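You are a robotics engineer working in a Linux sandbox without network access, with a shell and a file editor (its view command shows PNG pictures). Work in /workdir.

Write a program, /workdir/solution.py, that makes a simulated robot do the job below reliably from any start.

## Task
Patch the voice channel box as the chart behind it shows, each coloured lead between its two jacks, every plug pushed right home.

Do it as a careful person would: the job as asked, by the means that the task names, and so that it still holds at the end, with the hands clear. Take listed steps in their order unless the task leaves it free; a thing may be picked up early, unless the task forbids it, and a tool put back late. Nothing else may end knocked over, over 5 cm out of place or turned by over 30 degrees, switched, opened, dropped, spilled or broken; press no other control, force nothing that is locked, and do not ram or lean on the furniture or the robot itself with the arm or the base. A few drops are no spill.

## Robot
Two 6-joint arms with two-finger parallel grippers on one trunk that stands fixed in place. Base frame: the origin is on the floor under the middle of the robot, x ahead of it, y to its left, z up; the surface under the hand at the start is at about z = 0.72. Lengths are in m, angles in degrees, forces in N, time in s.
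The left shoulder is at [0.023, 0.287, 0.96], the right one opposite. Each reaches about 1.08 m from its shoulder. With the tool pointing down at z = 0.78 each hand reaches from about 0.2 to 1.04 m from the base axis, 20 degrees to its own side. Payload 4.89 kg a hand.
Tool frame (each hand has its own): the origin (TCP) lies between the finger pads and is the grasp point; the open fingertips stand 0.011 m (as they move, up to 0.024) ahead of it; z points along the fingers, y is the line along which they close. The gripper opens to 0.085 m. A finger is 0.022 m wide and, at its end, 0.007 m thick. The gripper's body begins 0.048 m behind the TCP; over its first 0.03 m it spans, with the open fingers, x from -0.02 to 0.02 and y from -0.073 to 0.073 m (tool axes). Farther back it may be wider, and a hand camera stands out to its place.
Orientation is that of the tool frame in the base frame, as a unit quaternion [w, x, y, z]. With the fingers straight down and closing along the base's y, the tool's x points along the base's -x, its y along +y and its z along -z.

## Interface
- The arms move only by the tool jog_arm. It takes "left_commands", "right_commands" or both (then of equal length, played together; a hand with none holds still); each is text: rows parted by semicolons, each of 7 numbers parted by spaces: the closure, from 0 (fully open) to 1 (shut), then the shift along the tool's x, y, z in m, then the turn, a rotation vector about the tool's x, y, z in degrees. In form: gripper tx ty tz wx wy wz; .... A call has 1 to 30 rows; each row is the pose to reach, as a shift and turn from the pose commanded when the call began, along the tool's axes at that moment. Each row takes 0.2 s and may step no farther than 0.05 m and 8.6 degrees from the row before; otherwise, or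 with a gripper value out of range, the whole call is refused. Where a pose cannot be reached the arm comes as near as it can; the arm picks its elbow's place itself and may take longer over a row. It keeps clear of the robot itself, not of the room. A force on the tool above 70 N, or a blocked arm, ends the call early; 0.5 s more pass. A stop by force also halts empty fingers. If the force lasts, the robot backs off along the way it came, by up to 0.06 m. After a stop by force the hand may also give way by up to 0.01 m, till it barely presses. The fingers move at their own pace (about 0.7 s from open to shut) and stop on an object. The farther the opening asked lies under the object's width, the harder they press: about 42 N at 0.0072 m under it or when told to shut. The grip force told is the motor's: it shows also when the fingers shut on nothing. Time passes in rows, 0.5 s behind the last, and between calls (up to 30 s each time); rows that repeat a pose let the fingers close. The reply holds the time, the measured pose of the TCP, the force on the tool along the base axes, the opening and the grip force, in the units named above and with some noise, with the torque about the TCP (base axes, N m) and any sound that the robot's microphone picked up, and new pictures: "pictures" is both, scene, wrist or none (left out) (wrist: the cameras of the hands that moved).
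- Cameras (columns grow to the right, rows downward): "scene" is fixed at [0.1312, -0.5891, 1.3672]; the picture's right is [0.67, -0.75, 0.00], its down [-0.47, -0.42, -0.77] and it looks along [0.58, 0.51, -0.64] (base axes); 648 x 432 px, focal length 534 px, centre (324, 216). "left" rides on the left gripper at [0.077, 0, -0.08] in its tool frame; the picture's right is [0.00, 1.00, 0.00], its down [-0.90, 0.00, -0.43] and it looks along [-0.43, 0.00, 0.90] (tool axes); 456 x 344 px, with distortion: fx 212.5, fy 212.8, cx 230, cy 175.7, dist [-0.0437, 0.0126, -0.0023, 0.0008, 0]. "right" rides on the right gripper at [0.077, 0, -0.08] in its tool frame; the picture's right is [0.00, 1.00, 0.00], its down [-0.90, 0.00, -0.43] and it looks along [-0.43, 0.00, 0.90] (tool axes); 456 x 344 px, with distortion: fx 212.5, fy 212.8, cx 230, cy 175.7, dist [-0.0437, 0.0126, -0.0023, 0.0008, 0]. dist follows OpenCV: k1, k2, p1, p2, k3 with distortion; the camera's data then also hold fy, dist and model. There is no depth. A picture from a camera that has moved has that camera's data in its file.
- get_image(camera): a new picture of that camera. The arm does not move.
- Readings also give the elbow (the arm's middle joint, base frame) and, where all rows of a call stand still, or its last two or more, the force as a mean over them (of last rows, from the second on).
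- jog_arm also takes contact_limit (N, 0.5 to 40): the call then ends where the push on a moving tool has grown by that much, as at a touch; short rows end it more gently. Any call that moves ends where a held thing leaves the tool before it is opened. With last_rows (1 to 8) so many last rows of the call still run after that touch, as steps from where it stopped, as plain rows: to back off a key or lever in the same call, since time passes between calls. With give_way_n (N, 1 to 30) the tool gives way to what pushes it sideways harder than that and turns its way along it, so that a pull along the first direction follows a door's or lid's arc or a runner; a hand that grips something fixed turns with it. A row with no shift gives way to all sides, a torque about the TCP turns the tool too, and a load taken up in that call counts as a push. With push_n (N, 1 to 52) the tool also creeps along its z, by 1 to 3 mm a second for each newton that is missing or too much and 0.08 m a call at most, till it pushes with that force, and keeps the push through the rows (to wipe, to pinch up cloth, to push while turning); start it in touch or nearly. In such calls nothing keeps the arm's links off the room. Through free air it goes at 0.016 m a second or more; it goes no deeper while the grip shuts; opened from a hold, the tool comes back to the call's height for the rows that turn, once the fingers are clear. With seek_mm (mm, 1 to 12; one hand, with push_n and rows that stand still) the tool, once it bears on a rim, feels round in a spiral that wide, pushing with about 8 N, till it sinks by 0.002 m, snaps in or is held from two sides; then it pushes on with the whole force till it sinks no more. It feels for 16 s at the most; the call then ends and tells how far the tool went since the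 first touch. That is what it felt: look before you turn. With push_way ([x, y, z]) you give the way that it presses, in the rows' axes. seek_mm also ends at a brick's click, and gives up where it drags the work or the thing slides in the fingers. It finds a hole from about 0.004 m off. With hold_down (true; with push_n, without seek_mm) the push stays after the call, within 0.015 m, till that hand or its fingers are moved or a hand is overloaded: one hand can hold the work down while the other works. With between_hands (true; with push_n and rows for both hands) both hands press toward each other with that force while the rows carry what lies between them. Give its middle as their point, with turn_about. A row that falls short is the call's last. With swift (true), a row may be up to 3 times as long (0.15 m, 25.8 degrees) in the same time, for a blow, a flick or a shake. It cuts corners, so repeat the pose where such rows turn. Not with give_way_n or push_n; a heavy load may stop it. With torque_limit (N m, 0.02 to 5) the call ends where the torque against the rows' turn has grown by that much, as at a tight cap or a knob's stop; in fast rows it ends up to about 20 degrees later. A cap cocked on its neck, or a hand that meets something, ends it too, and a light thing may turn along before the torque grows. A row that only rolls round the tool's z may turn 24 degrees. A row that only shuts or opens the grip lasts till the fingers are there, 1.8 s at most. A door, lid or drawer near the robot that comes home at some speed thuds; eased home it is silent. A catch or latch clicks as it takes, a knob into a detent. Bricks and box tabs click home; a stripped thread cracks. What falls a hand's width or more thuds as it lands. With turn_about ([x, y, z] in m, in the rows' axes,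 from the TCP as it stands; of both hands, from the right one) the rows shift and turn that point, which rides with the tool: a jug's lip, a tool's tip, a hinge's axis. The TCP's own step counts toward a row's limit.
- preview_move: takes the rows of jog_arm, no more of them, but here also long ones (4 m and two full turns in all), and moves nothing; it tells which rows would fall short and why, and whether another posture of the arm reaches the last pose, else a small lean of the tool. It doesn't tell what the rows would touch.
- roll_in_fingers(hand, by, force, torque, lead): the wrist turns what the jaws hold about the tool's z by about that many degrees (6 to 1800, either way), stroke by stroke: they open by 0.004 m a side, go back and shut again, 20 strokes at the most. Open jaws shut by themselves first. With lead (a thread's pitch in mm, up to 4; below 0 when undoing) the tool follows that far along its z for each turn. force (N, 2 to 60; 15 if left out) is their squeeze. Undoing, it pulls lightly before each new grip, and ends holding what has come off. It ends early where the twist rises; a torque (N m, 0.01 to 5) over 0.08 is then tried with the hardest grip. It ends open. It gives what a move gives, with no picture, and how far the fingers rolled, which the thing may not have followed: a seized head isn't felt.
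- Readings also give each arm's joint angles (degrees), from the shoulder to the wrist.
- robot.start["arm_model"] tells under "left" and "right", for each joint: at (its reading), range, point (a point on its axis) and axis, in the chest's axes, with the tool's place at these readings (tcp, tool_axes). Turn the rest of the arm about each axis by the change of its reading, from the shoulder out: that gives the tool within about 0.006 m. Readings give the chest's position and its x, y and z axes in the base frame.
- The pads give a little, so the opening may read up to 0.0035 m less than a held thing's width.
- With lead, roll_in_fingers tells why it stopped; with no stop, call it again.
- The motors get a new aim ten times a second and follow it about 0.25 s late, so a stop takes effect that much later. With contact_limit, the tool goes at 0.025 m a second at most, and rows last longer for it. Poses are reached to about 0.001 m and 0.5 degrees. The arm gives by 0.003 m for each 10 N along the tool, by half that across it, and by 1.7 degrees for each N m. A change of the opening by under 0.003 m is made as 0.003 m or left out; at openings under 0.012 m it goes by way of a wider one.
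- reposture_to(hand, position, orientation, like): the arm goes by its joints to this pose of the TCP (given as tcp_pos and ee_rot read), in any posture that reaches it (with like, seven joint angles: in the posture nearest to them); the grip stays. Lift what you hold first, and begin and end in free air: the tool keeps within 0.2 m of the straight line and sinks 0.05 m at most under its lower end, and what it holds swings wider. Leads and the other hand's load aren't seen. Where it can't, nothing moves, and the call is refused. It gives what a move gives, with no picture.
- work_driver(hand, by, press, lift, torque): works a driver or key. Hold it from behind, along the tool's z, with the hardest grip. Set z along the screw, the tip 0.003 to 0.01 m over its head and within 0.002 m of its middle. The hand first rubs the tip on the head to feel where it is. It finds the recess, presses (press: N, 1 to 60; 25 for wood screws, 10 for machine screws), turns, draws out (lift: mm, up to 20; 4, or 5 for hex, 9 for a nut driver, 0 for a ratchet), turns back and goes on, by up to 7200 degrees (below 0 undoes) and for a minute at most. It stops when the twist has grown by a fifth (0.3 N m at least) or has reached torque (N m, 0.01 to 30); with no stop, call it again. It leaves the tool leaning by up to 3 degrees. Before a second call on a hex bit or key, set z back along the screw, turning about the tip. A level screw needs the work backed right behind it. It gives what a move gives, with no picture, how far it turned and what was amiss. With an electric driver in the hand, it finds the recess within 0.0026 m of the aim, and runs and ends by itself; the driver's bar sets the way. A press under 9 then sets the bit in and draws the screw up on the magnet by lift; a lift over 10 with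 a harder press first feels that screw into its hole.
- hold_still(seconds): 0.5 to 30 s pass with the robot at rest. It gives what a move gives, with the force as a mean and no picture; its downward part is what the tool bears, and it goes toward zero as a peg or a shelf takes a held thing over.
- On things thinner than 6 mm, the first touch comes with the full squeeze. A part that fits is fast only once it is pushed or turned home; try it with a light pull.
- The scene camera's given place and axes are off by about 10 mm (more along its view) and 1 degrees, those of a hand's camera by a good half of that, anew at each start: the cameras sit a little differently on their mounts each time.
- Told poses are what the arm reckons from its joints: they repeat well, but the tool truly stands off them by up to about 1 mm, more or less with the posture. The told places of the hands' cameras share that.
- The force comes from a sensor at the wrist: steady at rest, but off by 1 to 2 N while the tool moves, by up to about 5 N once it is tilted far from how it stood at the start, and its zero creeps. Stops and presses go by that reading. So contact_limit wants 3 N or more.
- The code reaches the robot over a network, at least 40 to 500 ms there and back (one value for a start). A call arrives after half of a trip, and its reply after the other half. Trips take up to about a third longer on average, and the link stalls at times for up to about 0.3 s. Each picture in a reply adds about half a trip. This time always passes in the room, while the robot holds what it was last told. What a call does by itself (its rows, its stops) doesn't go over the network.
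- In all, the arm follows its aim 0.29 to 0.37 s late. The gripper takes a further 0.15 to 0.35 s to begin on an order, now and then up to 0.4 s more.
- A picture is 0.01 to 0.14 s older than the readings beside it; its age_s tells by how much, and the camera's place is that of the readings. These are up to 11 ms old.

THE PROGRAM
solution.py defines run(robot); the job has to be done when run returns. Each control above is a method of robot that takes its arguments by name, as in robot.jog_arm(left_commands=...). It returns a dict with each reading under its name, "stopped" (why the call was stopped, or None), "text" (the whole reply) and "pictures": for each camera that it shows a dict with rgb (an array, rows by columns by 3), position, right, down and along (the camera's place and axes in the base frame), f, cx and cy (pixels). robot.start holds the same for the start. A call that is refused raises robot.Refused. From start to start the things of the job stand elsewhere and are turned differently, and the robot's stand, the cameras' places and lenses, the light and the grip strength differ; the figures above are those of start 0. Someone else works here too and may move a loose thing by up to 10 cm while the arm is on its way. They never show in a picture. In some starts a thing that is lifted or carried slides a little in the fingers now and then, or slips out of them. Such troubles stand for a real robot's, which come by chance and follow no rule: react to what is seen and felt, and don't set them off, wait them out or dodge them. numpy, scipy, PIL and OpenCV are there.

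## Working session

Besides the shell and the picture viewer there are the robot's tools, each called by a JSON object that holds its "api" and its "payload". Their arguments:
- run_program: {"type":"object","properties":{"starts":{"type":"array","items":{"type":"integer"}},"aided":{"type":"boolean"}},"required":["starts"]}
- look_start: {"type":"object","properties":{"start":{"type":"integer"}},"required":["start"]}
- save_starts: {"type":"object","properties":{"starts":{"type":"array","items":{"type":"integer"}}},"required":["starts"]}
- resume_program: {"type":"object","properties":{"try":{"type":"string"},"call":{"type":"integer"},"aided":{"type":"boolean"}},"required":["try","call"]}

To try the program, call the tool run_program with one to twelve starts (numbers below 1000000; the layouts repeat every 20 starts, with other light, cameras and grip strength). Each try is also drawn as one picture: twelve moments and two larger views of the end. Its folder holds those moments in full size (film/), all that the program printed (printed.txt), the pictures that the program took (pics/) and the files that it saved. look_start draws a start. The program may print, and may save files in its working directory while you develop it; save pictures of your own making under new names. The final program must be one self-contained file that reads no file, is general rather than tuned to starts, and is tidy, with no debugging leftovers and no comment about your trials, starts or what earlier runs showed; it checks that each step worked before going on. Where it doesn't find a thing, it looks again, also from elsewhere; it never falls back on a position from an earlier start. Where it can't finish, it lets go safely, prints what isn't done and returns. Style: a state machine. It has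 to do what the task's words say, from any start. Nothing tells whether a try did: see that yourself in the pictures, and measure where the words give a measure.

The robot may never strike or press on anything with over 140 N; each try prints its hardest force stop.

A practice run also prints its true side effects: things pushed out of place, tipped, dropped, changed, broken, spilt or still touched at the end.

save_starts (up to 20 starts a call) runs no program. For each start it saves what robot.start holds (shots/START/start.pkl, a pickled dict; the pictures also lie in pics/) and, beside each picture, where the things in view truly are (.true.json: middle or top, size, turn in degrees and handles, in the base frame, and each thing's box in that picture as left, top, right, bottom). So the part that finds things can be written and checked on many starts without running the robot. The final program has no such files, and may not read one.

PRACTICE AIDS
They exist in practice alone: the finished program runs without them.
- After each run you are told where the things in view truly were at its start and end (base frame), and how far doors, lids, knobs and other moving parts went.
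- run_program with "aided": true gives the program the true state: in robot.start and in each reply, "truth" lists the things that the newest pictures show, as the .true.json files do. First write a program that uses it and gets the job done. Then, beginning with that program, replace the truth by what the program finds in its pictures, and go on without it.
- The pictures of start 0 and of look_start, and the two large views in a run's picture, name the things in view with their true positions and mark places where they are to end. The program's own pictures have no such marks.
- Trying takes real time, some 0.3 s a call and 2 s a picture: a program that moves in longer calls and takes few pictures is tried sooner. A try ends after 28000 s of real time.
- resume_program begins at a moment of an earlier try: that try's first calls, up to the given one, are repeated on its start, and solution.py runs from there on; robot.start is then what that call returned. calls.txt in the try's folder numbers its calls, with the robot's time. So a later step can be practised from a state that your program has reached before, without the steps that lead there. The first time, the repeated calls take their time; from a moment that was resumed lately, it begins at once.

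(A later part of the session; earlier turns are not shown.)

View /workdir/dev/z.png

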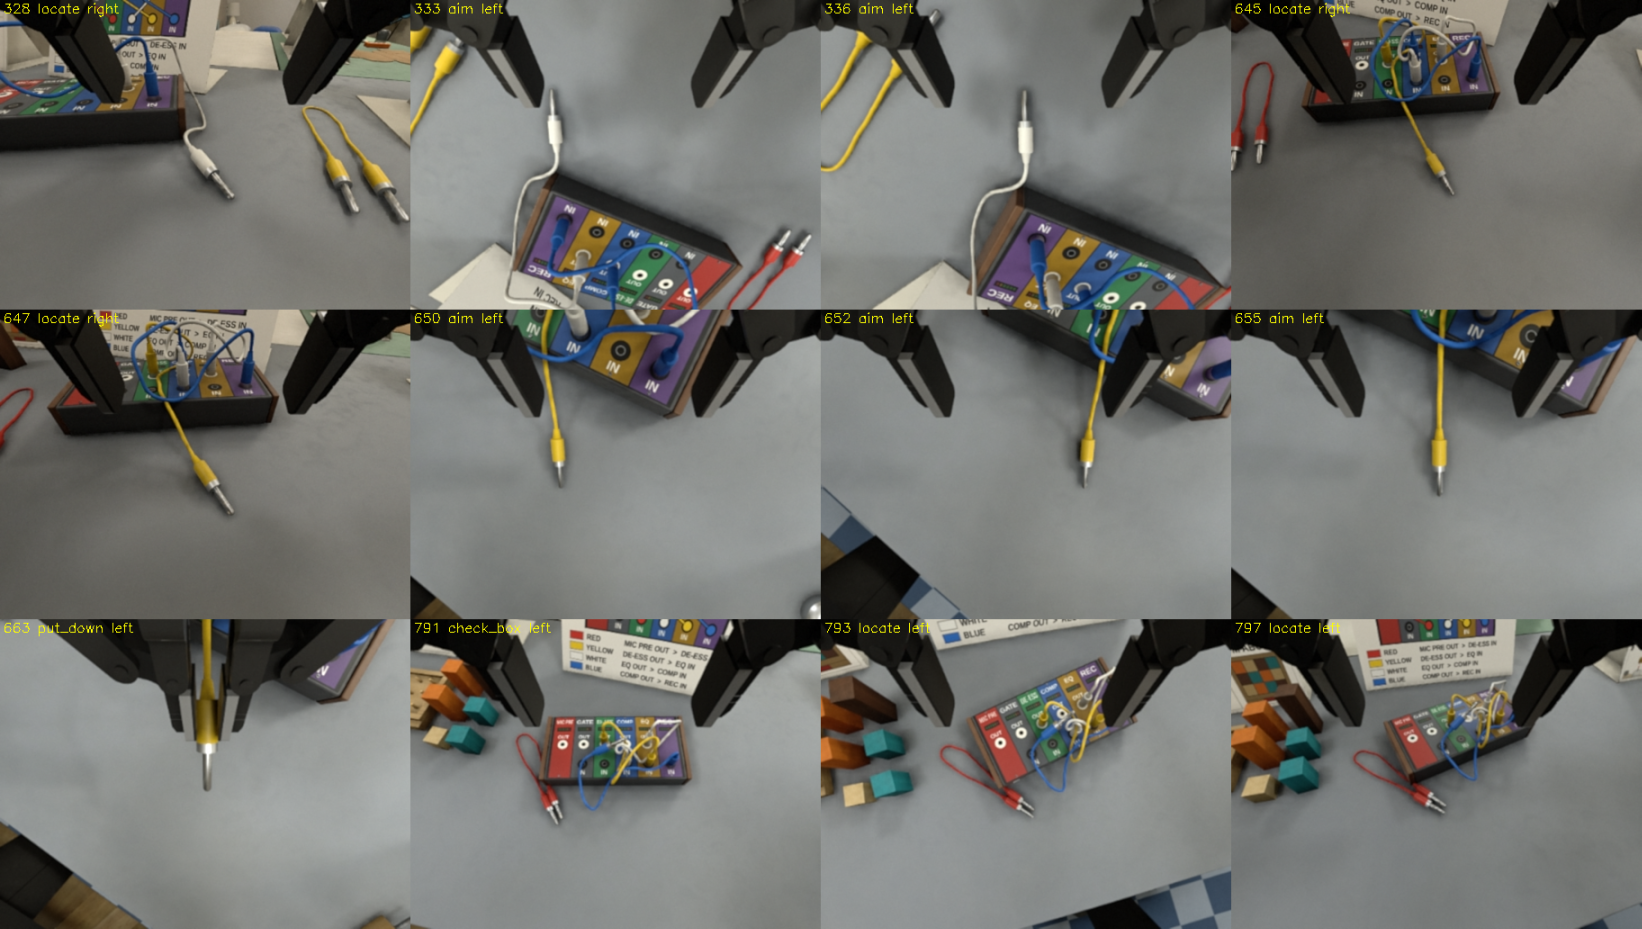

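```bash
cd /workdir/dev; ls; wc -l src/*; cat build.sh; cat src/10_head.py src/60_arm.py
```

```text
_built.py
a1.py
aim.pkl
base.py
build.sh
bx.py
cal5.pkl
crop.py
devtail.py
dp.py
e1.py
e2.py
e3.py
e4.py
e5.py
ed.py
ev.pkl
ev.py
eva.py
evv.py
geo.py
ih.py
ih2.py
jk.py
jv.py
lg.py
lib.py
m0.png
m1.png
m2.png
m3.png
mkset.py
mont.py
n.sh
ph.py
pk.py
resume.py
set.pkl
sh.py
show.py
si.py
si2.py
si3.py
sides.py
src
src_v1
src_v2
src_v3_tandem
src_v4
src_v5
t1.py
t10.py
t11.py
t2.py
t3.py
t4.py
t5.py
t6.py
t7.py
t8.py
t9.py
tilt.py
tops.py
wd.py
x1.py
x2.py
x3.py
z.png
z1.png
z2.png
z3.png
  115 src/10_head.py
   83 src/20_view.py
  201 src/30_panel.py
  200 src/40_plugs.py
  198 src/50_room.py
   93 src/60_arm.py
  215 src/70_plans.py
  482 src/80_job.py
 1587 total
#!/bin/bash
# build.sh [extra file]: development build; build.sh final: the clean program
cd /workdir/dev
if [ "$1" = final ]; then cat src/[0-9]*.py > ../solution.py; else cat src/[0-9]*.py devtail.py $1 > ../solution.py; fi
python3 -c "import ast;ast.parse(open('/workdir/solution.py').read())" && wc -l ../solution.py
"""Patches the voice channel box as its chart shows.

The hand cameras are calibrated on the box's panel, the wiring is read from the chart, and the
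leads are patched one by one.  A plug is taken from the table with the hand slanted along it, so
that a quarter turn of the wrist points the pin down with the hand in front of the jack.  A plug
that cannot be taken like that is first carried to a free spot in front of the box.
"""
import itertools
from collections import Counter
from dataclasses import dataclass, replace

import cv2
import numpy as np
from scipy import ndimage
from scipy.optimize import least_squares, minimize
from scipy.spatial.distance import cdist
from scipy.spatial.transform import Rotation

HANDS = ("left", "right")
SIDE = {"left": 1.0, "right": -1.0}
UP = np.array([0.0, 0.0, 1.0])
TABLE_Z = 0.72
CLUTTER_HEIGHT = 0.11

# The left arm (the right one is its mirror image) and the hand, in the tool frame.
SHOULDER_PLACE = np.array([0.06, 0.42, 0.96])
UPPER_ARM, FOREARM = 0.425, 0.392
WRIST_OFFSET, WRIST_LINK, HAND_LENGTH = 0.1333, 0.0997, 0.242
MOST_WRIST_FOLD = 47.0
CAMERA_PLACE = np.array([0.077, 0.0, -0.08])
CAMERA_LOOK = np.array([-0.43, 0.0, 0.903])
CAMERA_TILT = 25.5
PAD_HALF_WIDTH = 0.011
PAD_END = 0.0235
FULL_OPENING = 0.085
GRASP_OPENING = 0.025
RELEASE_OPENING = 0.021
PARKING_PLACE = np.array([0.39, 0.56, 1.10])
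ARMS_APART = 0.03

# The box and its panel: u runs to the right, v toward the front edge.
PANEL_HEIGHT = 0.046
BOX_HALF = np.array([0.140, 0.070])
MODULE_WIDTH = 0.041
MODULE_HALF_LENGTH = 0.066
RING_RADIUS = 0.0096
ROW_V = {"OUT": -0.002, "IN": 0.040}
MODULES = ("MIC PRE", "GATE", "DE-ESS", "COMP", "EQ", "REC")
MODULE_RGB = np.array([(1.55, 0.60, 0.55), (0.78, 0.78, 0.78), (0.45, 0.98, 0.62),
                       (0.50, 0.80, 1.30), (1.50, 1.15, 0.45), (1.00, 0.75, 1.20)])
RING_RGB = {"OUT": np.full(3, 2.0), "IN": np.full(3, 0.4)}
JACKS = [("OUT", column) for column in range(5)] + [("IN", column) for column in range(1, 6)]

# The chart: a leaning sheet with an enlarged drawing of the panel.
CHART_SLOPE = 62.0
CHART_SCALE = 1.178
CHART_DRAWING_UP = 0.179
CHART_HALF_WIDTH = 0.21
CHART_LENGTH = 0.30

# A plug, measured along its axis from the barrel's middle toward the tip.
COLOURS = ("red", "yellow", "white", "blue")
PLUG_RADIUS = 0.0065
BARREL_HALF = 0.013
SHOULDER = 0.019
TIP = 0.049
TAIL = -0.024

TETHER = 0.23
HANG_HEIGHT = 1.14
PIN = TIP - SHOULDER
LIFT_OVER_JACK = PIN + 0.005
LIFT_OVER_CORDS = PIN + 0.075
HOME_WITHIN = 0.0009
MOST_TRIES = 18
MOST_SWEEPS = 4


def unit(vector):
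    vector = np.asarray(vector, float)
    return vector / np.linalg.norm(vector, axis=-1, keepdims=True)


def heading(degrees):
    """Level unit vector, turned from straight ahead to the left."""
    angle = np.radians(degrees)
    return np.array([np.cos(angle), np.sin(angle), 0.0])


def bearing(vector):
    return float(np.degrees(np.arctan2(vector[1], vector[0])))


def wrapped(degrees):
    return (degrees + 180.0) % 360.0 - 180.0


def bell(value, width):
    return np.exp(-0.5 * (value / width) ** 2)


def flat_distance(a, b):
    return np.linalg.norm((np.asarray(a) - np.asarray(b))[..., :2], axis=-1)


def best_of(options):
    return max(options, key=lambda option: option[0])[1]


def segment_distance(points, start, end):
    run = end - start
    share = np.clip((points - start) @ run / max(run @ run, 1e-12), 0.0, 1.0)
    return np.linalg.norm(points - start - share[..., None] * run, axis=-1)


# ---------------------------------------------------------------- moving an arm

class Arm:
    """One arm with its latest readings, its camera's mount and the pose that it was last told."""

    def __init__(self, robot, hand):
        self.robot = robot
        self.hand = hand
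        self.mount = np.zeros(6)
        self.closure = 0.0
        self.heard = ""
        self.pose = Pose(np.zeros(3), 0.0, 0.0)
        self.take(robot.start)
        self.told_place, self.told_turn = self.pose.place, self.turn

    def take(self, reply):
        w, x, y, z = reply[f"{self.hand}_ee_rot"]
        self.turn = Rotation.from_quat([x, y, z, w])
        axes = self.turn.as_matrix()
        yaw = self.pose.yaw + wrapped(bearing(axes[:, 1]) - 90 - self.pose.yaw)
        pitch = np.degrees(np.arctan2(-axes[2, 0], -axes[2, 2]))
        self.pose = Pose(np.array(reply[f"{self.hand}_tcp_pos"], float), yaw, pitch)
        self.opening = reply[f"{self.hand}_opening"]
        self.force = np.linalg.norm(reply[f"{self.hand}_force"])
        self.stopped = reply["stopped"]
        self.heard += str(reply.get("heard", ""))

    def jog(self, places, turns, **options):
        """Sends poses as rows, which count from the told pose; tells whether the last one was reached."""
        back = self.told_turn.inv()
        rows = np.c_[np.full(len(places), self.closure), back.apply(places - self.told_place),
                     (back * turns).as_rotvec(degrees=True)]
        text = ";".join(" ".join(f"{value:.5f}" for value in row) for row in rows)
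        try:
            reply = self.robot.jog_arm(**{f"{self.hand}_commands": text}, **options)
        except self.robot.Refused:
            return False
        self.take(reply)
        run, miss = places[-1] - self.told_place, self.pose.place - places[-1]
        turn_miss = (turns[-1].inv() * self.turn).as_rotvec()
        close = np.linalg.norm(miss) < 0.006 and np.linalg.norm(turn_miss) < 0.05
        if "row's line" in (self.stopped or "") and np.linalg.norm(rows[-1, 4:]) < 1:
            self.told_place, self.told_turn = places[-1] + run * (miss @ run) / max(run @ run, 1e-12), turns[-1]
        elif self.stopped or ("out of reach" in reply["text"] and not close):
            self.told_place, self.told_turn = self.pose.place, self.turn
        else:
            trust = np.interp(np.linalg.norm(run), [0.0, 0.2], [0.15, 0.6]) * (self.force < 8)
            self.told_place = places[-1] + trust * miss
            self.told_turn = turns[-1] * Rotation.from_rotvec(trust * turn_miss)
        return close and not self.stopped

    def stand(self, count):
        self.jog(np.tile(self.told_place, (count, 1)), Rotation.concatenate([self.told_turn] * count))

    def move(self, goal, step=0.03, turn=5.0, **options):
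        """Goes straight to a pose, gently at both ends; tells whether it got there."""
        start = Pose(self.told_place, self.pose.yaw, self.pose.pitch)
        lean = (Rotation.from_matrix(start.axes()).inv() * self.told_turn).as_rotvec(degrees=True)
        count = int(start.steps_to(goal, step, turn) + np.linalg.norm(lean) / turn) + 1
        shares = np.arange(1, count + 1) / count
        if "contact_limit" not in options and count <= 28:
            shares = shares ** 2 * (3 - 2 * shares)
        calls = max((count + 27) // 28, int(abs(goal.pitch - start.pitch) / 50) + 1)
        for part in np.array_split(shares, calls):
            part = np.r_[part, part[-1], part[-1]]
            poses = [start.towards(goal, share) for share in part]
            turns = (Rotation.from_matrix([pose.axes() for pose in poses])
                     * Rotation.from_rotvec(np.outer(1 - part, lean), degrees=True))
            if not self.jog(np.array([pose.place for pose in poses]), turns, **options):
                return False
        return True

    def feel(self, goal, limit, step=0.005):
        """Goes slowly to a pose, but no farther than a push of limit newtons."""
        return self.move(goal, step=step, turn=3.0, contact_limit=limit)

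    def feel_along(self, poses, limit):
        return all(self.feel(pose, limit) for pose in poses)

    def grip(self, opening):
        self.closure = float(np.clip(1 - opening / FULL_OPENING, 0.0, 1.0))
        self.stand(3)

    def holds_plug(self):
        return self.closure == 1.0 and abs(self.opening - 2 * PLUG_RADIUS) < 0.0018

    def holds_something(self):
        return self.closure == 1.0 and self.opening > 0.0015

    def view(self):
        return View(self.robot.get_image(camera=self.hand)["pictures"][self.hand], self.mount)
```

```bash
cd /workdir/dev; sed -n 1,420p src/80_job.py
```

```text
# ---------------------------------------------------------------- the job

class Job:
    """The state machine: each state is a method that does one step and returns the next state."""

    def __init__(self, robot):
        self.arms = {hand: Arm(robot, hand) for hand in HANDS}
        self.room = Room()
        self.wiring = {}
        self.home, self.doubted = set(), set()
        self.last_seen = {}
        self.tries = Counter()
        self.colour = self.jack = self.grasp = self.arm = self.held = self.seat = self.once_gripped = None

    # ------------------------------------------------------------ helpers

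    def other(self, arm):
        return self.arms[other_hand(arm.hand)]

    def arm_near(self, place):
        return self.arms["left" if place[1] > 0 else "right"]

    def anchor(self):
        """The jack in which the other plug of the lead in work stands, or None."""
        return next((jack for jack in self.wiring[self.colour] if jack in self.room.seated and jack != self.jack), None)

    def depth(self):
        """How far the held plug's tip should be under the panel."""
        return self.seat.place[2] + PIN - self.arm.pose.place[2]

    def count_as_empty(self):
        self.home.discard(self.jack)
        self.doubted.discard(self.jack)
        self.room.seated.pop(self.jack)

    def before_box(self):
        """The pose in front of the box from which the hand goes to its seat."""
        return self.seat.shifted(UP * LIFT_OVER_CORDS - heading(self.seat.yaw) * (0.13 - ROW_V[self.jack[0]]))

    def travel(self, arm, goal):
        margin, poses = route(self.room, arm, goal, self.other(arm))
        return all(arm.move(pose) for pose in poses) if margin > -0.02 else arm.feel_along(poses, 8)

    def park(self, arm):
        goal = parking_pose(arm.hand)
        if arm.pose.steps_to(goal, 0.01, 3.0) > 1 and not self.travel(arm, goal):
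            arm.feel(arm.pose.shifted(heading(90 * SIDE[arm.hand]) * 0.08 + UP * 0.02), 5)
            self.travel(arm, goal)

    def look(self, arm, target, distance, yaw, tilt):
        """A picture of target from about this distance, or from farther where the hand needs more room."""
        self.park(self.other(arm))
        arm.closure = 0.0
        poses = [camera_pose(target, distance + farther, yaw, tilt + steeper)
                 for farther in (0.0, 0.03, 0.06, 0.10, 0.14) for steeper in (0, 10, 20)]
        gaps = [min(self.room.clearance(arm.hand, pose, FULL_OPENING, True), 0.015) for pose in poses]
        if max(gaps) > 0:
            self.travel(arm, poses[int(np.argmax(gaps))])
        return arm.view()

    def look_twice(self, arm, target, distance, yaw=0.0):
        yaw -= 15 * SIDE[arm.hand]
        target = target + heading(yaw) * 0.1 * distance
        return [self.look(arm, target, distance, yaw, tilt) for tilt in (5, 33)]

    def is_loose(self, plug):
        room = self.room
        return (room.to_box(plug.point(np.array([0.0, SHOULDER]))).min() > 0.003
                and room.to_chart(plug.middle) > 0.008 and plug.middle[2] > TABLE_Z
                and all(np.linalg.norm(plug.middle - room.box.jack(jack) - UP * SHOULDER) > 0.02 for jack in room.seated))

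    def loose_plugs(self, views, middle, half, least):
        """A plug that does not lie on the table has to show more clearly, unless it was expected there."""
        return [plug for plug in find_plugs(views, self.colour, middle, half, least) if self.is_loose(plug)
                and (plug.middle[2] < TABLE_Z + 0.015 or plug.score > least + 0.08
                     or np.linalg.norm(plug.middle - middle) < 0.008)]

    def search(self):
        """The loose plugs of the lead in work, sought first where they were last seen."""
        middle = self.room.box.middle
        places = [np.array([middle[0] + x, middle[1] + y, TABLE_Z])
                  for x, y in ((-0.05, 0.24), (-0.05, -0.24), (-0.18, 0.0), (0.05, 0.0))]
        if self.colour in self.last_seen:
            places.insert(0, self.last_seen[self.colour])
        yaw = (0, 35, -35)[self.tries["search", self.colour] % 3]
        for place in places:
            views = self.look_twice(self.arm_near(place), place, 0.38, yaw)
            self.room.map_table(views, self.colour)
            for rough in self.loose_plugs(views, place, (0.24, 0.28), 0.6)[:3]:
                views = self.look_twice(self.arm_near(rough.middle), rough.middle, 0.23, yaw)
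                plugs = self.loose_plugs(views, rough.middle, (0.09, 0.09), 0.8)
                if plugs:
                    self.last_seen[self.colour] = plugs[0].middle
                    return plugs
        return []

    def plan_grasp(self, plugs):
        self.grasp = best_grasp(self.room, plugs, HANDS)
        if self.grasp is None:
            self.tries["search", self.colour] += 1
            return self.choose
        self.arm = self.arms[self.grasp.hand]
        return self.aim

    def retry(self, what, most, state):
        self.tries[what] += 1
        return state if self.tries[what] <= most else self.finish

    # ------------------------------------------------------------ states

    def find_box(self):
        for hand, (y, tilt) in itertools.product(HANDS[::-1], ((0.0, 25), (0.12, 35), (-0.12, 15))):
            arm = self.arms[hand]
            self.room.box = find_box(self.look(arm, np.array([0.72, y, TABLE_Z]), 0.44, 0.0, tilt))
            if self.room.box is not None:
                return self.calibrate
        return self.finish

    def read_chart(self):
        box = self.room.box
        for hand, (yaw, tilt) in itertools.product(HANDS, ((0, 65), (20, 70), (-20, 60))):
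            view = self.look(self.arms[hand], box.middle + [0.22, 0.0, 0.13], 0.42, yaw, tilt)
            chart = find_chart(view, box)
            self.room.chart = chart or self.room.chart
            wiring = chart and read_wiring(view, chart)
            if wiring:
                self.wiring = {colour: wiring[colour] for colour in patching_order(wiring)}
                return self.survey
        return self.finish

    def calibrate(self):
        for hand in HANDS[::-1]:
            arm, box = self.arms[hand], self.room.box
            views, panels, result = [], [], None
            for yaw, tilt in ((0, 8), (35, 25), (0, 50), (-35, 25), (20, 40), (-20, 40), (0, 20)):
                view = self.look(arm, box.middle, 0.23, box.yaw + yaw, tilt)
                panel = find_box(view)
                if panel is not None:
                    views.append(view)
                    panels.append(panel)
                result = calibrate(views, panels) if len(views) >= 4 else None
                if result is not None:
                    break
            if result is None:
                return self.retry("calibrate", 3, self.find_box)
            arm.mount, self.room.box = result
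        return self.read_chart

    def survey(self):
        found = []
        for arm in self.arms.values():
            place = self.room.box.middle + [-0.06, 0.26 * SIDE[arm.hand], -PANEL_HEIGHT]
            views = self.look_twice(arm, place, 0.42)
            self.room.map_table(views)
            for self.colour in COLOURS:
                found += self.loose_plugs(views, place, (0.24, 0.28), 0.75)
        self.last_seen = {plug.colour: plug.middle for plug in sorted(found, key=lambda plug: plug.score)}
        return self.choose

    def choose(self):
        """Picks the next jack: a lead's empty ones first, then those whose plug is not home."""
        for colour, jacks in self.wiring.items():
            left = sorted((jack for jack in jacks if jack not in self.home),
                          key=lambda jack: (jack in self.room.seated, jack[0] == "IN"))
            if left and self.tries[colour] < MOST_TRIES:
                self.colour, self.jack = colour, left[0]
                self.tries[colour] += 1
                self.tries["push"] = 0
                return self.check_box
        return self.inspect

    def check_box(self):
        """Looks at the box, which may have been moved, and at the table in front of it."""
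        box = self.room.box
        arm = self.arm_near(self.last_seen.get(self.colour, box.middle))
        view = self.look(arm, box.middle - heading(box.yaw) * 0.05, 0.36, box.yaw, 22)
        self.room.map_table([view], self.colour)
        panel = find_box(view, box)
        if panel is None or panel.gap_to(box) > 0.0022:
            return self.measure_box
        return self.fetch()

    def measure_box(self):
        for (yaw, tilt), arm in itertools.product(((0, 15), (30, 25), (-30, 25)), self.arms.values()):
            rough = find_box(self.look(arm, self.room.box.middle, 0.40, yaw, tilt))
            panel = rough and find_box(self.look(arm, rough.middle, 0.24, rough.yaw + yaw, tilt), rough)
            if panel is not None:
                if panel.gap_to(self.room.box) > 0.0015:
                    self.room.box = panel
                break
        return self.fetch()

    def fetch(self):
        """Goes for the next plug; a lead whose loose end cannot be had is taken by its seated plug instead."""
        self.once_gripped = self.push
        if self.jack in self.room.seated:
            return self.reach_in
        self.tries["fetch", self.colour] += 1
        if self.anchor() is not None and self.tries["fetch", self.colour] // 2 in (2, 4, 6):
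            self.jack, self.once_gripped = self.anchor(), self.unplug
            return self.reach_in
        return self.locate

    def locate(self):
        self.tries["aim"] = 0
        return self.plan_grasp(self.search())

    def aim(self):
        """Measures the chosen plug from close by and brings the open hand before it."""
        arm, grasp = self.arm, self.grasp
        self.park(self.other(arm))
        arm.closure = 0.0
        views = [arm.view() for pose in side_lookouts(self.room, grasp) if self.travel(arm, pose)]
        if not self.travel(arm, grasp.lookout().shifted(UP * 0.04)) or not arm.feel(grasp.lookout(), 6):
            return self.give_up_grasp
        views.append(arm.view())
        plug = measure_plug(views, grasp.plug) if len(views) > 1 else fit_plug(views, grasp.plug, False)
        self.tries["aim"] += 1
        if plug.score < 0.7 or not self.is_loose(plug) or self.tries["aim"] > 3:
            return self.give_up_grasp
        if plug.gap_to(grasp.plug) > 0.008:
            arm.feel(arm.pose.shifted(UP * 0.04), 8)
            return self.plan_grasp([plug])
        self.grasp = grasp.fitted_to(plug)
        return self.take

    def take(self):
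        arm, pose = self.arm, self.grasp.pose
        arm.grip(GRASP_OPENING)
        if not arm.feel(pose.shifted(UP * 0.02), 6):
            return self.give_up_grasp
        arm.feel(pose.shifted(-UP * 0.003), 4, 0.002)
        short = arm.pose.place[2] - pose.place[2]
        if short > 0.004:
            return self.give_up_grasp
        arm.move(pose.shifted(UP * max(short + 0.0012, 0.0)))
        arm.grip(0.0)
        self.held = arm.pose.to_tool(self.grasp.plug)
        self.held.middle[1] = 0.0
        lifted = within_reach(arm.hand, arm.pose.shifted(UP * 0.06 - self.grasp.plug.way * 0.02))
        if not arm.holds_something() or not arm.feel(lifted, 8):
            self.room.failed_poses.append(pose)
            return self.let_go
        self.tries["fetch", self.colour] = 0
        return self.carry if self.grasp.direct and arm.holds_plug() else self.stage

    def give_up_grasp(self):
        self.room.failed_poses.append(self.grasp.pose)
        self.tries["search", self.colour] += 1
        return self.withdraw

    def withdraw(self):
        self.arm.feel(within_reach(self.arm.hand, self.arm.pose.backed(0.03).shifted(UP * 0.06)), 8)
        return self.choose

    def let_go(self):
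        self.last_seen[self.colour] = self.arm.pose.place * [1, 1, 0] + UP * TABLE_Z
        self.arm.grip(max(GRASP_OPENING, self.arm.opening + 0.01))
        return self.withdraw

    def put_down(self):
        """After a carry that was stopped: lowers what the hand still holds until it touches, and lets go."""
        arm = self.arm
        if arm.holds_something():
            lower = [arm.pose.shifted(-UP * drop) for drop in np.arange(0.0, arm.pose.place[2] - TABLE_Z, 0.01)]
            least = min(self.room.clearance(arm.hand, arm.pose, arm.opening) - 0.005, 0.01)
            clear = list(itertools.takewhile(lambda pose: self.room.clearance(arm.hand, pose, arm.opening) > least, lower))
            arm.feel_along(clear[-1:], 5)
        return self.let_go

    def lay_other_end(self, goal, landing):
        """Lifts the lead clear of the table and lowers it till its other plug touches down at landing."""
        arm = self.arm
        raised = within_reach(arm.hand, arm.pose.raised_to(0.95))
        hang = within_reach(arm.hand, Pose(np.r_[raised.place[:2], HANG_HEIGHT], goal.yaw, goal.pitch))
        over = Pose(np.r_[landing[:2] - heading(goal.yaw)[:2] * 0.05, HANG_HEIGHT], goal.yaw, goal.pitch)
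        if not (arm.feel_along([raised, hang], 12) and arm.move(over, 0.012)):
            return False
        arm.stand(10)
        return arm.move(over.shifted(UP * (TABLE_Z + 0.26 - HANG_HEIGHT)), 0.015)

    def straighten_cord(self, goal):
        """Draws the cord taut from its seated plug, for a bend in it would pull the held plug back to the box."""
        arm = self.arm
        slack, taut = taut_line(self.room, arm.hand, self.held, self.anchor(), goal)
        if not arm.feel_along([within_reach(arm.hand, arm.pose.raised_to(0.92)), slack], 8):
            return False
        arm.feel(taut, 3.5, 0.003)
        arm.stand(10)
        return arm.holds_something() and arm.feel_along([slack, goal.raised_to(0.88)], 8)

    def stage(self):
        """Lays the held plug in front of the box, where it can be taken directly."""
        arm, held = self.arm, self.held
        rest = best_of(resting_places(self.room, self.colour, self.anchor() or self.jack))
        yaw = own_yaw(arm.hand, bearing(-rest.way * np.sign(held.way[0])))
        pitch = -np.degrees(np.arctan(held.way[2] / held.way[0]))
        goal = pose_with(held.middle, rest.middle, yaw, pitch)
        if self.anchor() is None:
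            aside = np.sign(np.cross(rest.way, arm.pose.place - rest.middle)[2]) * np.cross(UP, rest.way)
            lifted = self.lay_other_end(goal, rest.point(-0.04) + aside * 0.14)
        else:
            lifted = self.straighten_cord(goal)
        if not (lifted and arm.feel(goal.shifted(UP * 0.04), 12)):
            return self.put_down
        arm.feel(goal.shifted(-UP * 0.002), 4)
        return self.let_go

    def carry(self):
        """Brings the plug before the box; a lead's other plug is left on the table in front, if it is still loose."""
        arm = self.arm
        if self.anchor() is None:
            self.seat, rest = seat_and_rest(self.room, arm.hand, self.held, self.jack)
            self.last_seen[self.colour] = rest.middle
            lifted = self.lay_other_end(self.seat, rest.point(0.02))
        else:
            self.seat = best_of(seats(self.room, arm.hand, self.held, self.jack))
            lifted = arm.feel(within_reach(arm.hand, arm.pose.raised_to(self.before_box().place[2])), 8)
        return self.line_up if lifted and arm.feel(self.before_box(), 8) and arm.holds_plug() else self.put_down

    def line_up(self):
        """Makes sure that the box still stands where it stood, and takes the plug over the cords to its jack."""
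        arm = self.arm
        panel = find_box(arm.view(), self.room.box)
        if panel is not None and panel.gap_to(self.room.box) > 0.005:
            self.room.box = panel
            self.seat = best_of(seats(self.room, arm.hand, self.held, self.jack))
        return self.enter if arm.feel(self.seat.shifted(UP * LIFT_OVER_CORDS), 8) else self.back_out

    def back_out(self):
        """Takes a plug that would not go in away from the box, to be grasped anew."""
        arm = self.arm
        if not arm.holds_something():
            return self.let_go
        arm.feel_along([arm.pose.raised_to(self.before_box().place[2]), self.before_box()], 8)
        return self.stage

    def enter(self):
        """Feels for the jack's mouth; each try allows for another turn of the plug in the fingers."""
        arm, held, yaw = self.arm, self.held, self.seat.yaw
        arm.heard = ""
        search, touches = MouthSearch(), []
        for _ in range(8):
            ahead, aside = search.best()
            self.held = Plug(held.colour, held.middle, Rotation.from_rotvec([0.0, ahead / TIP, 0.0]).apply(held.way))
            self.seat = upright_pose(self.held, self.room.box.jack(self.jack) + heading(yaw + 90) * aside, yaw)
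            above = self.seat.shifted(UP * LIFT_OVER_JACK)
            if not arm.feel(above, 9):
                break
            arm.feel(above.shifted(-UP * 0.015), 9, 0.001)
            if self.depth() > 0.007 or (touches and self.depth() > np.median(touches) + 0.0055):
                return self.push
            if not arm.holds_plug():
                break
            touches.append(self.depth())
            search.missed(ahead, aside, self.depth())
            arm.move(above)
        return self.back_out

    def push(self):
        """Pushes the plug till it snaps in.  If it has slid in the fingers it is taken anew, else a cord is in the way."""
        arm = self.arm
        arm.feel(replace(self.seat, place=arm.told_place - UP * (PIN + 0.014 - self.depth())), 27, 0.002)
        if arm.force > 8:
            arm.move(replace(self.seat, place=arm.pose.place + UP * 0.001))
        if self.depth() < 0.010 and arm.holds_plug():
            return self.back_out
        self.room.seated[self.jack] = self.colour
        snapped = "snap" in arm.heard or self.jack in self.doubted
        if snapped and proud_by(arm.view(), self.room.box.jack(self.jack)) < HOME_WITHIN:
            self.home.add(self.jack)
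            return self.release
        self.tries["push"] += 1
        if self.tries["push"] > 2 * MOST_SWEEPS + 1:
            return self.release
        self.once_gripped = self.push if self.tries["push"] % 2 else self.sweep
        return self.regrip

    def regrip(self):
        """Lets the plug stand in its jack and takes it anew, squarely and high enough to push it home."""
        arm = self.arm
        depth = min(self.depth(), 0.025)
        arm.grip(RELEASE_OPENING)
        self.held = squarely_held(self.colour)
        self.seat = upright_pose(self.held, self.room.box.jack(self.jack), self.seat.yaw)
        arm.feel(self.seat.shifted(UP * (PIN - depth)), 8)
        return self.grip_standing

    def draw_out(self):
        if not self.arm.feel(self.seat.shifted(UP * (LIFT_OVER_JACK + 0.005)), 35, 0.002) or not self.arm.holds_plug():
            return False
        self.count_as_empty()
        self.tries["fetch", self.colour] = 0
        return True

    def sweep(self):
        """Draws the plug out and over the cord that lay under it, then sweeps the cords off the jack with its pin."""
        arm = self.arm
        if not self.draw_out():
            return self.release
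        beside = self.seat.shifted(heading(self.seat.yaw + 90) * 0.006 * (-1) ** (self.tries["push"] // 2))
        if not arm.feel_along([self.seat.shifted(UP * LIFT_OVER_CORDS), beside.shifted(UP * (PIN + 0.008))], 8):
            return self.back_out
        arm.feel(beside.shifted(UP * (PIN - 0.008)), 4, 0.001)
        self.held = replace(self.held, middle=self.held.point(-self.depth()))
        self.seat = upright_pose(self.held, self.room.box.jack(self.jack), self.seat.yaw)
        skim = self.seat.shifted(UP * (PIN + 0.0008))
        arm.move(skim)
        for end in sweeps(self.room, arm.hand, skim, self.jack, 45 * (self.tries["push"] // 2)):
            arm.feel(end, 4, 0.003)
            arm.move(skim, 0.006)
        return self.enter if arm.holds_plug() else self.back_out

    def reach_in(self):
        """Brings the open fingers round a plug that stands in its jack."""
        self.held = squarely_held(self.colour)
        self.arm, self.seat = best_of((merit, (arm, seat)) for arm in self.arms.values()
                                      for merit, seat in seats(self.room, arm.hand, self.held, self.jack))
        arm, around = self.arm, self.seat.shifted(UP * (0.0 if self.jack in self.home else 0.006))
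        arm.heard = ""
```

```bash
cd /workdir/dev; sed -n 420,490p src/80_job.py; cat src/70_plans.py
```

```text
        arm.heard = ""
        self.park(self.other(arm))
        if not self.travel(arm, self.before_box().shifted(UP * 0.03)):
            return self.withdraw
        arm.grip(GRASP_OPENING)
        if not arm.feel_along([around.backed(0.04).shifted(UP * 0.02 - heading(around.yaw) * 0.04),
                               around.backed(0.03), around], 8):
            self.room.failed_poses.append(self.seat)
            return self.release
        return self.grip_standing

    def grip_standing(self):
        self.arm.grip(0.0)
        if self.arm.opening > 0.005:
            return self.once_gripped
        self.count_as_empty()
        return self.release

    def unplug(self):
        """Draws a plug out again, so that its lead can be lifted and laid anew."""
        return self.carry if self.draw_out() else self.release

    def release(self):
        """Opens the hand and takes it away; where a cord holds it back, it returns and tries the other way out."""
        arm = self.arm
        arm.grip(RELEASE_OPENING)
        seat = replace(self.seat, place=arm.pose.place)
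        for way in [way_out(seat), way_out_of_loop(seat)] * 2:
            passed = list(itertools.takewhile(lambda pose: arm.feel(pose, 4), way))
            if len(passed) == len(way):
                break
            for pose in passed[::-1]:
                arm.move(pose, 0.01)
        return self.choose

    def inspect(self):
        """Looks at the box from three sides; a plug that does not show in its jack is taken in hand again."""
        box = self.room.box
        views = [self.look(self.arm_near(box.middle), box.middle + UP * 0.02, 0.27, box.yaw + yaw, 52) for yaw in (-35, 0, 35)]
        scores = {jack: standing_score(views, self.room.seated[jack], box.jack(jack)) for jack in self.home - self.doubted}
        unseen = {jack for jack, score in scores.items() if score < 0}
        self.home -= unseen
        self.doubted |= unseen
        return self.retry("inspect", 3, self.choose) if unseen else self.finish

    def finish(self):
        for arm in self.arms.values():
            self.park(arm)
        if not self.wiring:
            print("Not done: the box or its chart could not be read, so no lead is patched.")
        for colour, jacks in self.wiring.items():
            for row, column in set(jacks) - self.home:
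                print(f"Not done: the {colour} plug is not home in {MODULES[column]} {row}.")
        return None

    def run(self):
        state = self.find_box
        while state is not None:
            state = state()


def run(robot):
    Job(robot).run()
# ---------------------------------------------------------------- planning

@dataclass
class Grasp:
    """A way to take a plug; a direct one lets it go on into a jack."""
    hand: str
    plug: Plug
    pose: Pose
    along: float
    direct: bool
    merit: float

    def lookout(self):
        return self.pose.backed(0.06).shifted(UP * 0.02)

    def fitted_to(self, plug):
        """The same grasp on a better measure of its plug."""
        yaw = self.pose.yaw + wrapped(bearing(plug.way) - bearing(self.plug.way))
        pitch = self.pose.pitch - self.direct * (plug.rise() - self.plug.rise())
        return replace(self, plug=plug, pose=grasp_pose(plug, yaw, pitch).shifted(plug.way * self.along))


def own_yaw(hand, yaw):
    """The yaw among its full turns that lies in the range of this arm's wrist."""
    return wrapped(yaw + 30 * SIDE[hand]) - 30 * SIDE[hand]


def grasp_pose(plug, yaw, pitch):
    """The pose whose pads reach well under the plug's axis and end short of its shoulder."""
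    along = plug.way @ tool_axes(yaw, pitch)
    along = along * np.sign(along[0])
    low_side = -1.0 if along[2] > -1e-6 else 1.0
    corner = np.array([low_side * PAD_HALF_WIDTH, 0.0, PAD_END])
    middle = (corner - 0.005 * np.array([-along[2], 0.0, along[0]])
              - low_side * along * max(2 * PAD_HALF_WIDTH * along[0] - BARREL_HALF, 0.002))
    return pose_with(middle, plug.middle, yaw, pitch)


def grasps(room, plug, hands, direct, neighbours=()):
    """The ways to take a plug that the arms can reach: by its barrel, or failing that by its cone or its pin."""
    tail = bearing(-plug.way)
    if direct:
        options = [(tail, -slant - plug.rise(), 0.0, abs(slant - 45) / 30) for slant in (45, 40, 35)]
    else:
        options = [(tail + flip, pitch, along, abs(pitch) / 100 + flip / 2000 + 0.5 * (along != 0))
                   for flip in (0, 180) for pitch in (0, -15, 15, -30, 30) for along in (0.0, -0.024, 0.034)]
    for hand, (yaw, pitch, along, cost) in itertools.product(hands, options):
        pose = grasp_pose(plug, own_yaw(hand, yaw), pitch).shifted(plug.way * along)
        grasp = Grasp(hand, plug, pose, along, direct, 0.0)
        gap = min(room.clearance(hand, at, GRASP_OPENING) for at in (pose.shifted(UP * 0.006 * (not direct)), grasp.lookout()))
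        wrist = pose.backed(HAND_LENGTH).place
        tall_things_near = wrist[0] > room.box.middle[0] - 0.1 and not room.in_lane(wrist, 0.04)
        if gap > (0.008 if direct else 0.0) and not (tall_things_near and abs(pitch) > 20):
            grasp.merit = (direct + 30 * min(gap, 0.025) - cost + 0.1 * SIDE[hand] * np.tanh(wrist[1] / 0.15)
                           - 0.2 * abs(plug.middle[1] - room.box.middle[1]) - 0.6 * room.failures_near(pose)
                           - 0.9 * any(under_fingers(pose, other) for other in neighbours))
            yield grasp


def under_fingers(pose, plug):
    """Whether the opened fingers would come down on this plug."""
    tips = pose.place + np.array([(x, y * (GRASP_OPENING / 2 + 0.003), PAD_END - 0.005)
                                  for x in (-0.008, 0.008) for y in (-1, 1)]) @ pose.axes().T
    return min(segment_distance(tips, plug.point(-BARREL_HALF), plug.point(SHOULDER)).min() - PLUG_RADIUS,
               segment_distance(tips, plug.point(TAIL), plug.point(TIP)).min() - 0.003) < 0.003


def best_grasp(room, plugs, hands):
    found = [grasp for plug in plugs for direct in (True, False)
             for grasp in grasps(room, plug, hands, direct, [other for other in plugs if other is not plug])]
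    return max(found, key=lambda grasp: grasp.merit, default=None)


def side_lookouts(room, grasp):
    """Poses that show a plug from both sides of the hand's way to it."""
    for side in (-1, 1):
        poses = [grasp.lookout().shifted(heading(grasp.pose.yaw + 90) * side * 0.07 + UP * height)
                 for height in (0.03, 0.06, 0.10)]
        yield from [pose for pose in poses if room.clearance(grasp.hand, pose, FULL_OPENING) > 0.025][:1]


def squarely_held(colour):
    """A plug in the tool frame, as a faultless direct grasp holds it."""
    plug = Plug(colour, np.zeros(3), heading(180))
    return grasp_pose(plug, 0.0, -45.0).to_tool(plug)


def upright_pose(held, place, yaw):
    """The pose that holds a plug pin down with its shoulder at this place."""
    return pose_with(held.point(SHOULDER), place, yaw, np.degrees(np.arctan2(held.way[0], held.way[2])))


def way_out(seat):
    """The poses by which the hand leaves a plug that is home, with the fingers trailing over the cords."""
    away = -heading(seat.yaw)
    return [seat.backed(0.03), seat.shifted(away * 0.11 + UP * 0.045), seat.shifted(away * 0.19 + UP * 0.10)]


def way_out_of_loop(seat):
    """The same for a hand over whose back a cord has fallen: it stands upright, so that the cord slides off."""
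    return [seat.backed(0.03)] + [Pose(seat.place - heading(seat.yaw) * back + UP * rise, seat.yaw, pitch)
                                  for back, rise, pitch in ((0.09, 0.03, 0), (0.17, 0.0, -15), (0.25, 0.02, -15))]


def seats(room, hand, held, jack):
    """Poses with the plug home in its jack, each with a merit for keeping off the other plugs."""
    for turn in range(-45, 46, 5):
        pose = upright_pose(held, room.box.jack(jack), room.box.yaw + turn)
        way = [pose, pose.shifted(UP * PIN / 2), pose.shifted(UP * LIFT_OVER_CORDS)] + way_out(pose)
        gap = min(room.clearance(hand, at, RELEASE_OPENING, but=jack) for at in way)
        yield 400 * min(gap, 0.005) - abs(turn) / 100 - 0.6 * room.failures_near(pose), pose


def sweeps(room, hand, skim, jack, turn):
    """Four strokes of the pin along the panel, away from its jack and as long as there is room."""
    spot = room.box.jack(jack)
    for way in map(heading, room.box.yaw + turn + np.arange(0, 360, 90)):
        def free(length):
            uv = room.box.axes() @ (spot + way * length - room.box.middle)
            return (np.all(np.abs(uv) < BOX_HALF - 0.003)
                    and all(flat_distance(spot + way * length, room.box.jack(other)) > 0.017 for other in room.seated)
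                    and room.clearance(hand, skim.shifted(way * length), 2 * PLUG_RADIUS) > 0.001)

        yield skim.shifted(way * max(itertools.takewhile(free, np.arange(0.004, 0.045, 0.002)), default=0.0))


def resting_places(room, colour, jack):
    """Places for a plug within its cord's reach of a jack, each with a merit for being bare and easy to grasp."""
    anchor = room.box.jack(jack)
    for turn in range(-66, 67, 6):
        way = heading(room.box.yaw + 180 + turn)
        plug = Plug(colour, anchor + way * TETHER + UP * (TABLE_Z + PLUG_RADIUS - anchor[2]), way)
        free = room.on_map(room.to_anything, plug.point(np.linspace(-0.05, TIP, 8))).min()
        off_plugs = min([segment_distance(room.box.jack(other), anchor, anchor + way * TETHER)
                         for other in room.seated if other != jack] + [0.03])
        dragged = Plug(colour, plug.point(-0.02), way)
        direct = max((grasp.merit for grasp in grasps(room, dragged, HANDS, True)), default=0.0)
        yield 30 * min(free, 0.04) + 20 * off_plugs + direct - abs(turn) / 200, plug


def taut_line(room, hand, held, jack, lying):
    """Two poses on a steep line from a seated plug, the second beyond its cord's reach; lying is the hand's pose at the table."""
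    top = room.box.jack(jack) + UP * (SHOULDER - TAIL)
    way = unit(unit((lying.place - top) * [1, 1, 0]) + UP * 1.7)
    for lean in (50, 35, 20, 0):
        poses = [pose_with(held.point(TAIL), top + way * length, lying.yaw, -lean * np.sign(held.way[0]))
                 for length in (0.17, 0.33)]
        if all(room.clearance(hand, pose, GRASP_OPENING) > 0.02 for pose in poses):
            break
    return poses


def seat_and_rest(room, hand, held, jack):
    """A seat for a lead's first plug and a place for the other one, to which the cord runs well aside of the pin."""
    pairs = itertools.product(seats(room, hand, held, jack), resting_places(room, held.colour, jack))
    return best_of((seat_merit + rest_merit + min(abs(wrapped(bearing(-rest.way) - seat.yaw)), 70) / 25, (seat, rest))
                   for (seat_merit, seat), (rest_merit, rest) in pairs)


class MouthSearch:
    """The odds of where a jack's mouth lies from where the pin is expected, learnt from light touches.

    A plug turns in the fingers far more easily than it moves across them, so most of the doubt
    lies ahead of the hand and behind it.  A touch near the mouth sinks into its bevel.
    """
    AHEAD, ASIDE, LEVEL = np.meshgrid(np.arange(-0.009, 0.0101, 0.0005), np.arange(-0.003, 0.0031, 0.0005),
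                                      np.arange(-0.006, 0.0061, 0.0005), indexing="ij")

    def __init__(self):
        self.odds = ((4 * bell(self.AHEAD - 0.0005, 0.001) + bell(self.AHEAD - 0.0005, 0.0045))
                     * (bell(self.ASIDE, 0.0007) + 0.03) * (bell(self.LEVEL, 0.0012) + 0.05))

    def best(self):
        chance = ndimage.gaussian_filter(self.odds.sum(2), 1.6)
        at = np.unravel_index(np.argmax(chance), chance.shape) + (0,)
        return self.AHEAD[at], self.ASIDE[at]

    def missed(self, ahead, aside, sunk):
        off = np.hypot(self.AHEAD - ahead, self.ASIDE - aside)
        bevel = np.interp(off, [0.001, 0.002, 0.003, 0.004], [0.003, 0.002, 0.0006, 0.0])
        self.odds *= (bell(sunk - self.LEVEL - bevel, 0.0008) + 0.02) * np.interp(off, [0.0008, 0.002], [0.05, 1.0])
        self.odds = ndimage.gaussian_filter1d(self.odds, 1.0, axis=0) / self.odds.sum()


def route(room, arm, goal, other):
    """The lowest way over the table that keeps an arm clear, as a list of poses, and by how much it does."""
    def gap(pose):
        return room.clearance(arm.hand, pose, arm.opening, True, other)

    ends = [(pose.place, gap(pose) - 0.002) for pose in (arm.pose, goal)]

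    def margin(pose):
        return gap(pose) - min([0.028] + [least + 0.15 * np.linalg.norm(pose.place - end) for end, least in ends])

    options = []
    for upright, height in itertools.product((False, True), (0.0, 0.90, 0.96, 1.02, 1.08)):
        high = [pose.raised_to(height) for pose in (arm.pose, goal)]
        poses = [arm.pose] + [Pose(pose.place, pose.yaw, 10.0) if upright else pose for pose in high] + [goal]
        least = min(margin(a.towards(b, share)) for a, b in zip(poses, poses[1:])
                    for share in np.linspace(0, 1, 2 + int(a.steps_to(b, 0.03, 10))))
        options.append((least, [b for a, b in zip(poses, poses[1:]) if a.steps_to(b, 0.001, 0.2) > 1]))
        if least >= 0:
            break
    return max(options, key=lambda option: option[0])


def patching_order(wiring):
    """The colours in an order that leaves the way to each OUT jack free of a plug in front of it."""
    def blocked(order):
        return sum(wiring[early][1][1] == wiring[late][0][1] for early, late in itertools.combinations(order, 2))

    from_the_right = sorted(wiring, key=lambda colour: -sum(column for _, column in wiring[colour]))
    return list(min(itertools.permutations(from_the_right), key=blocked))
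```

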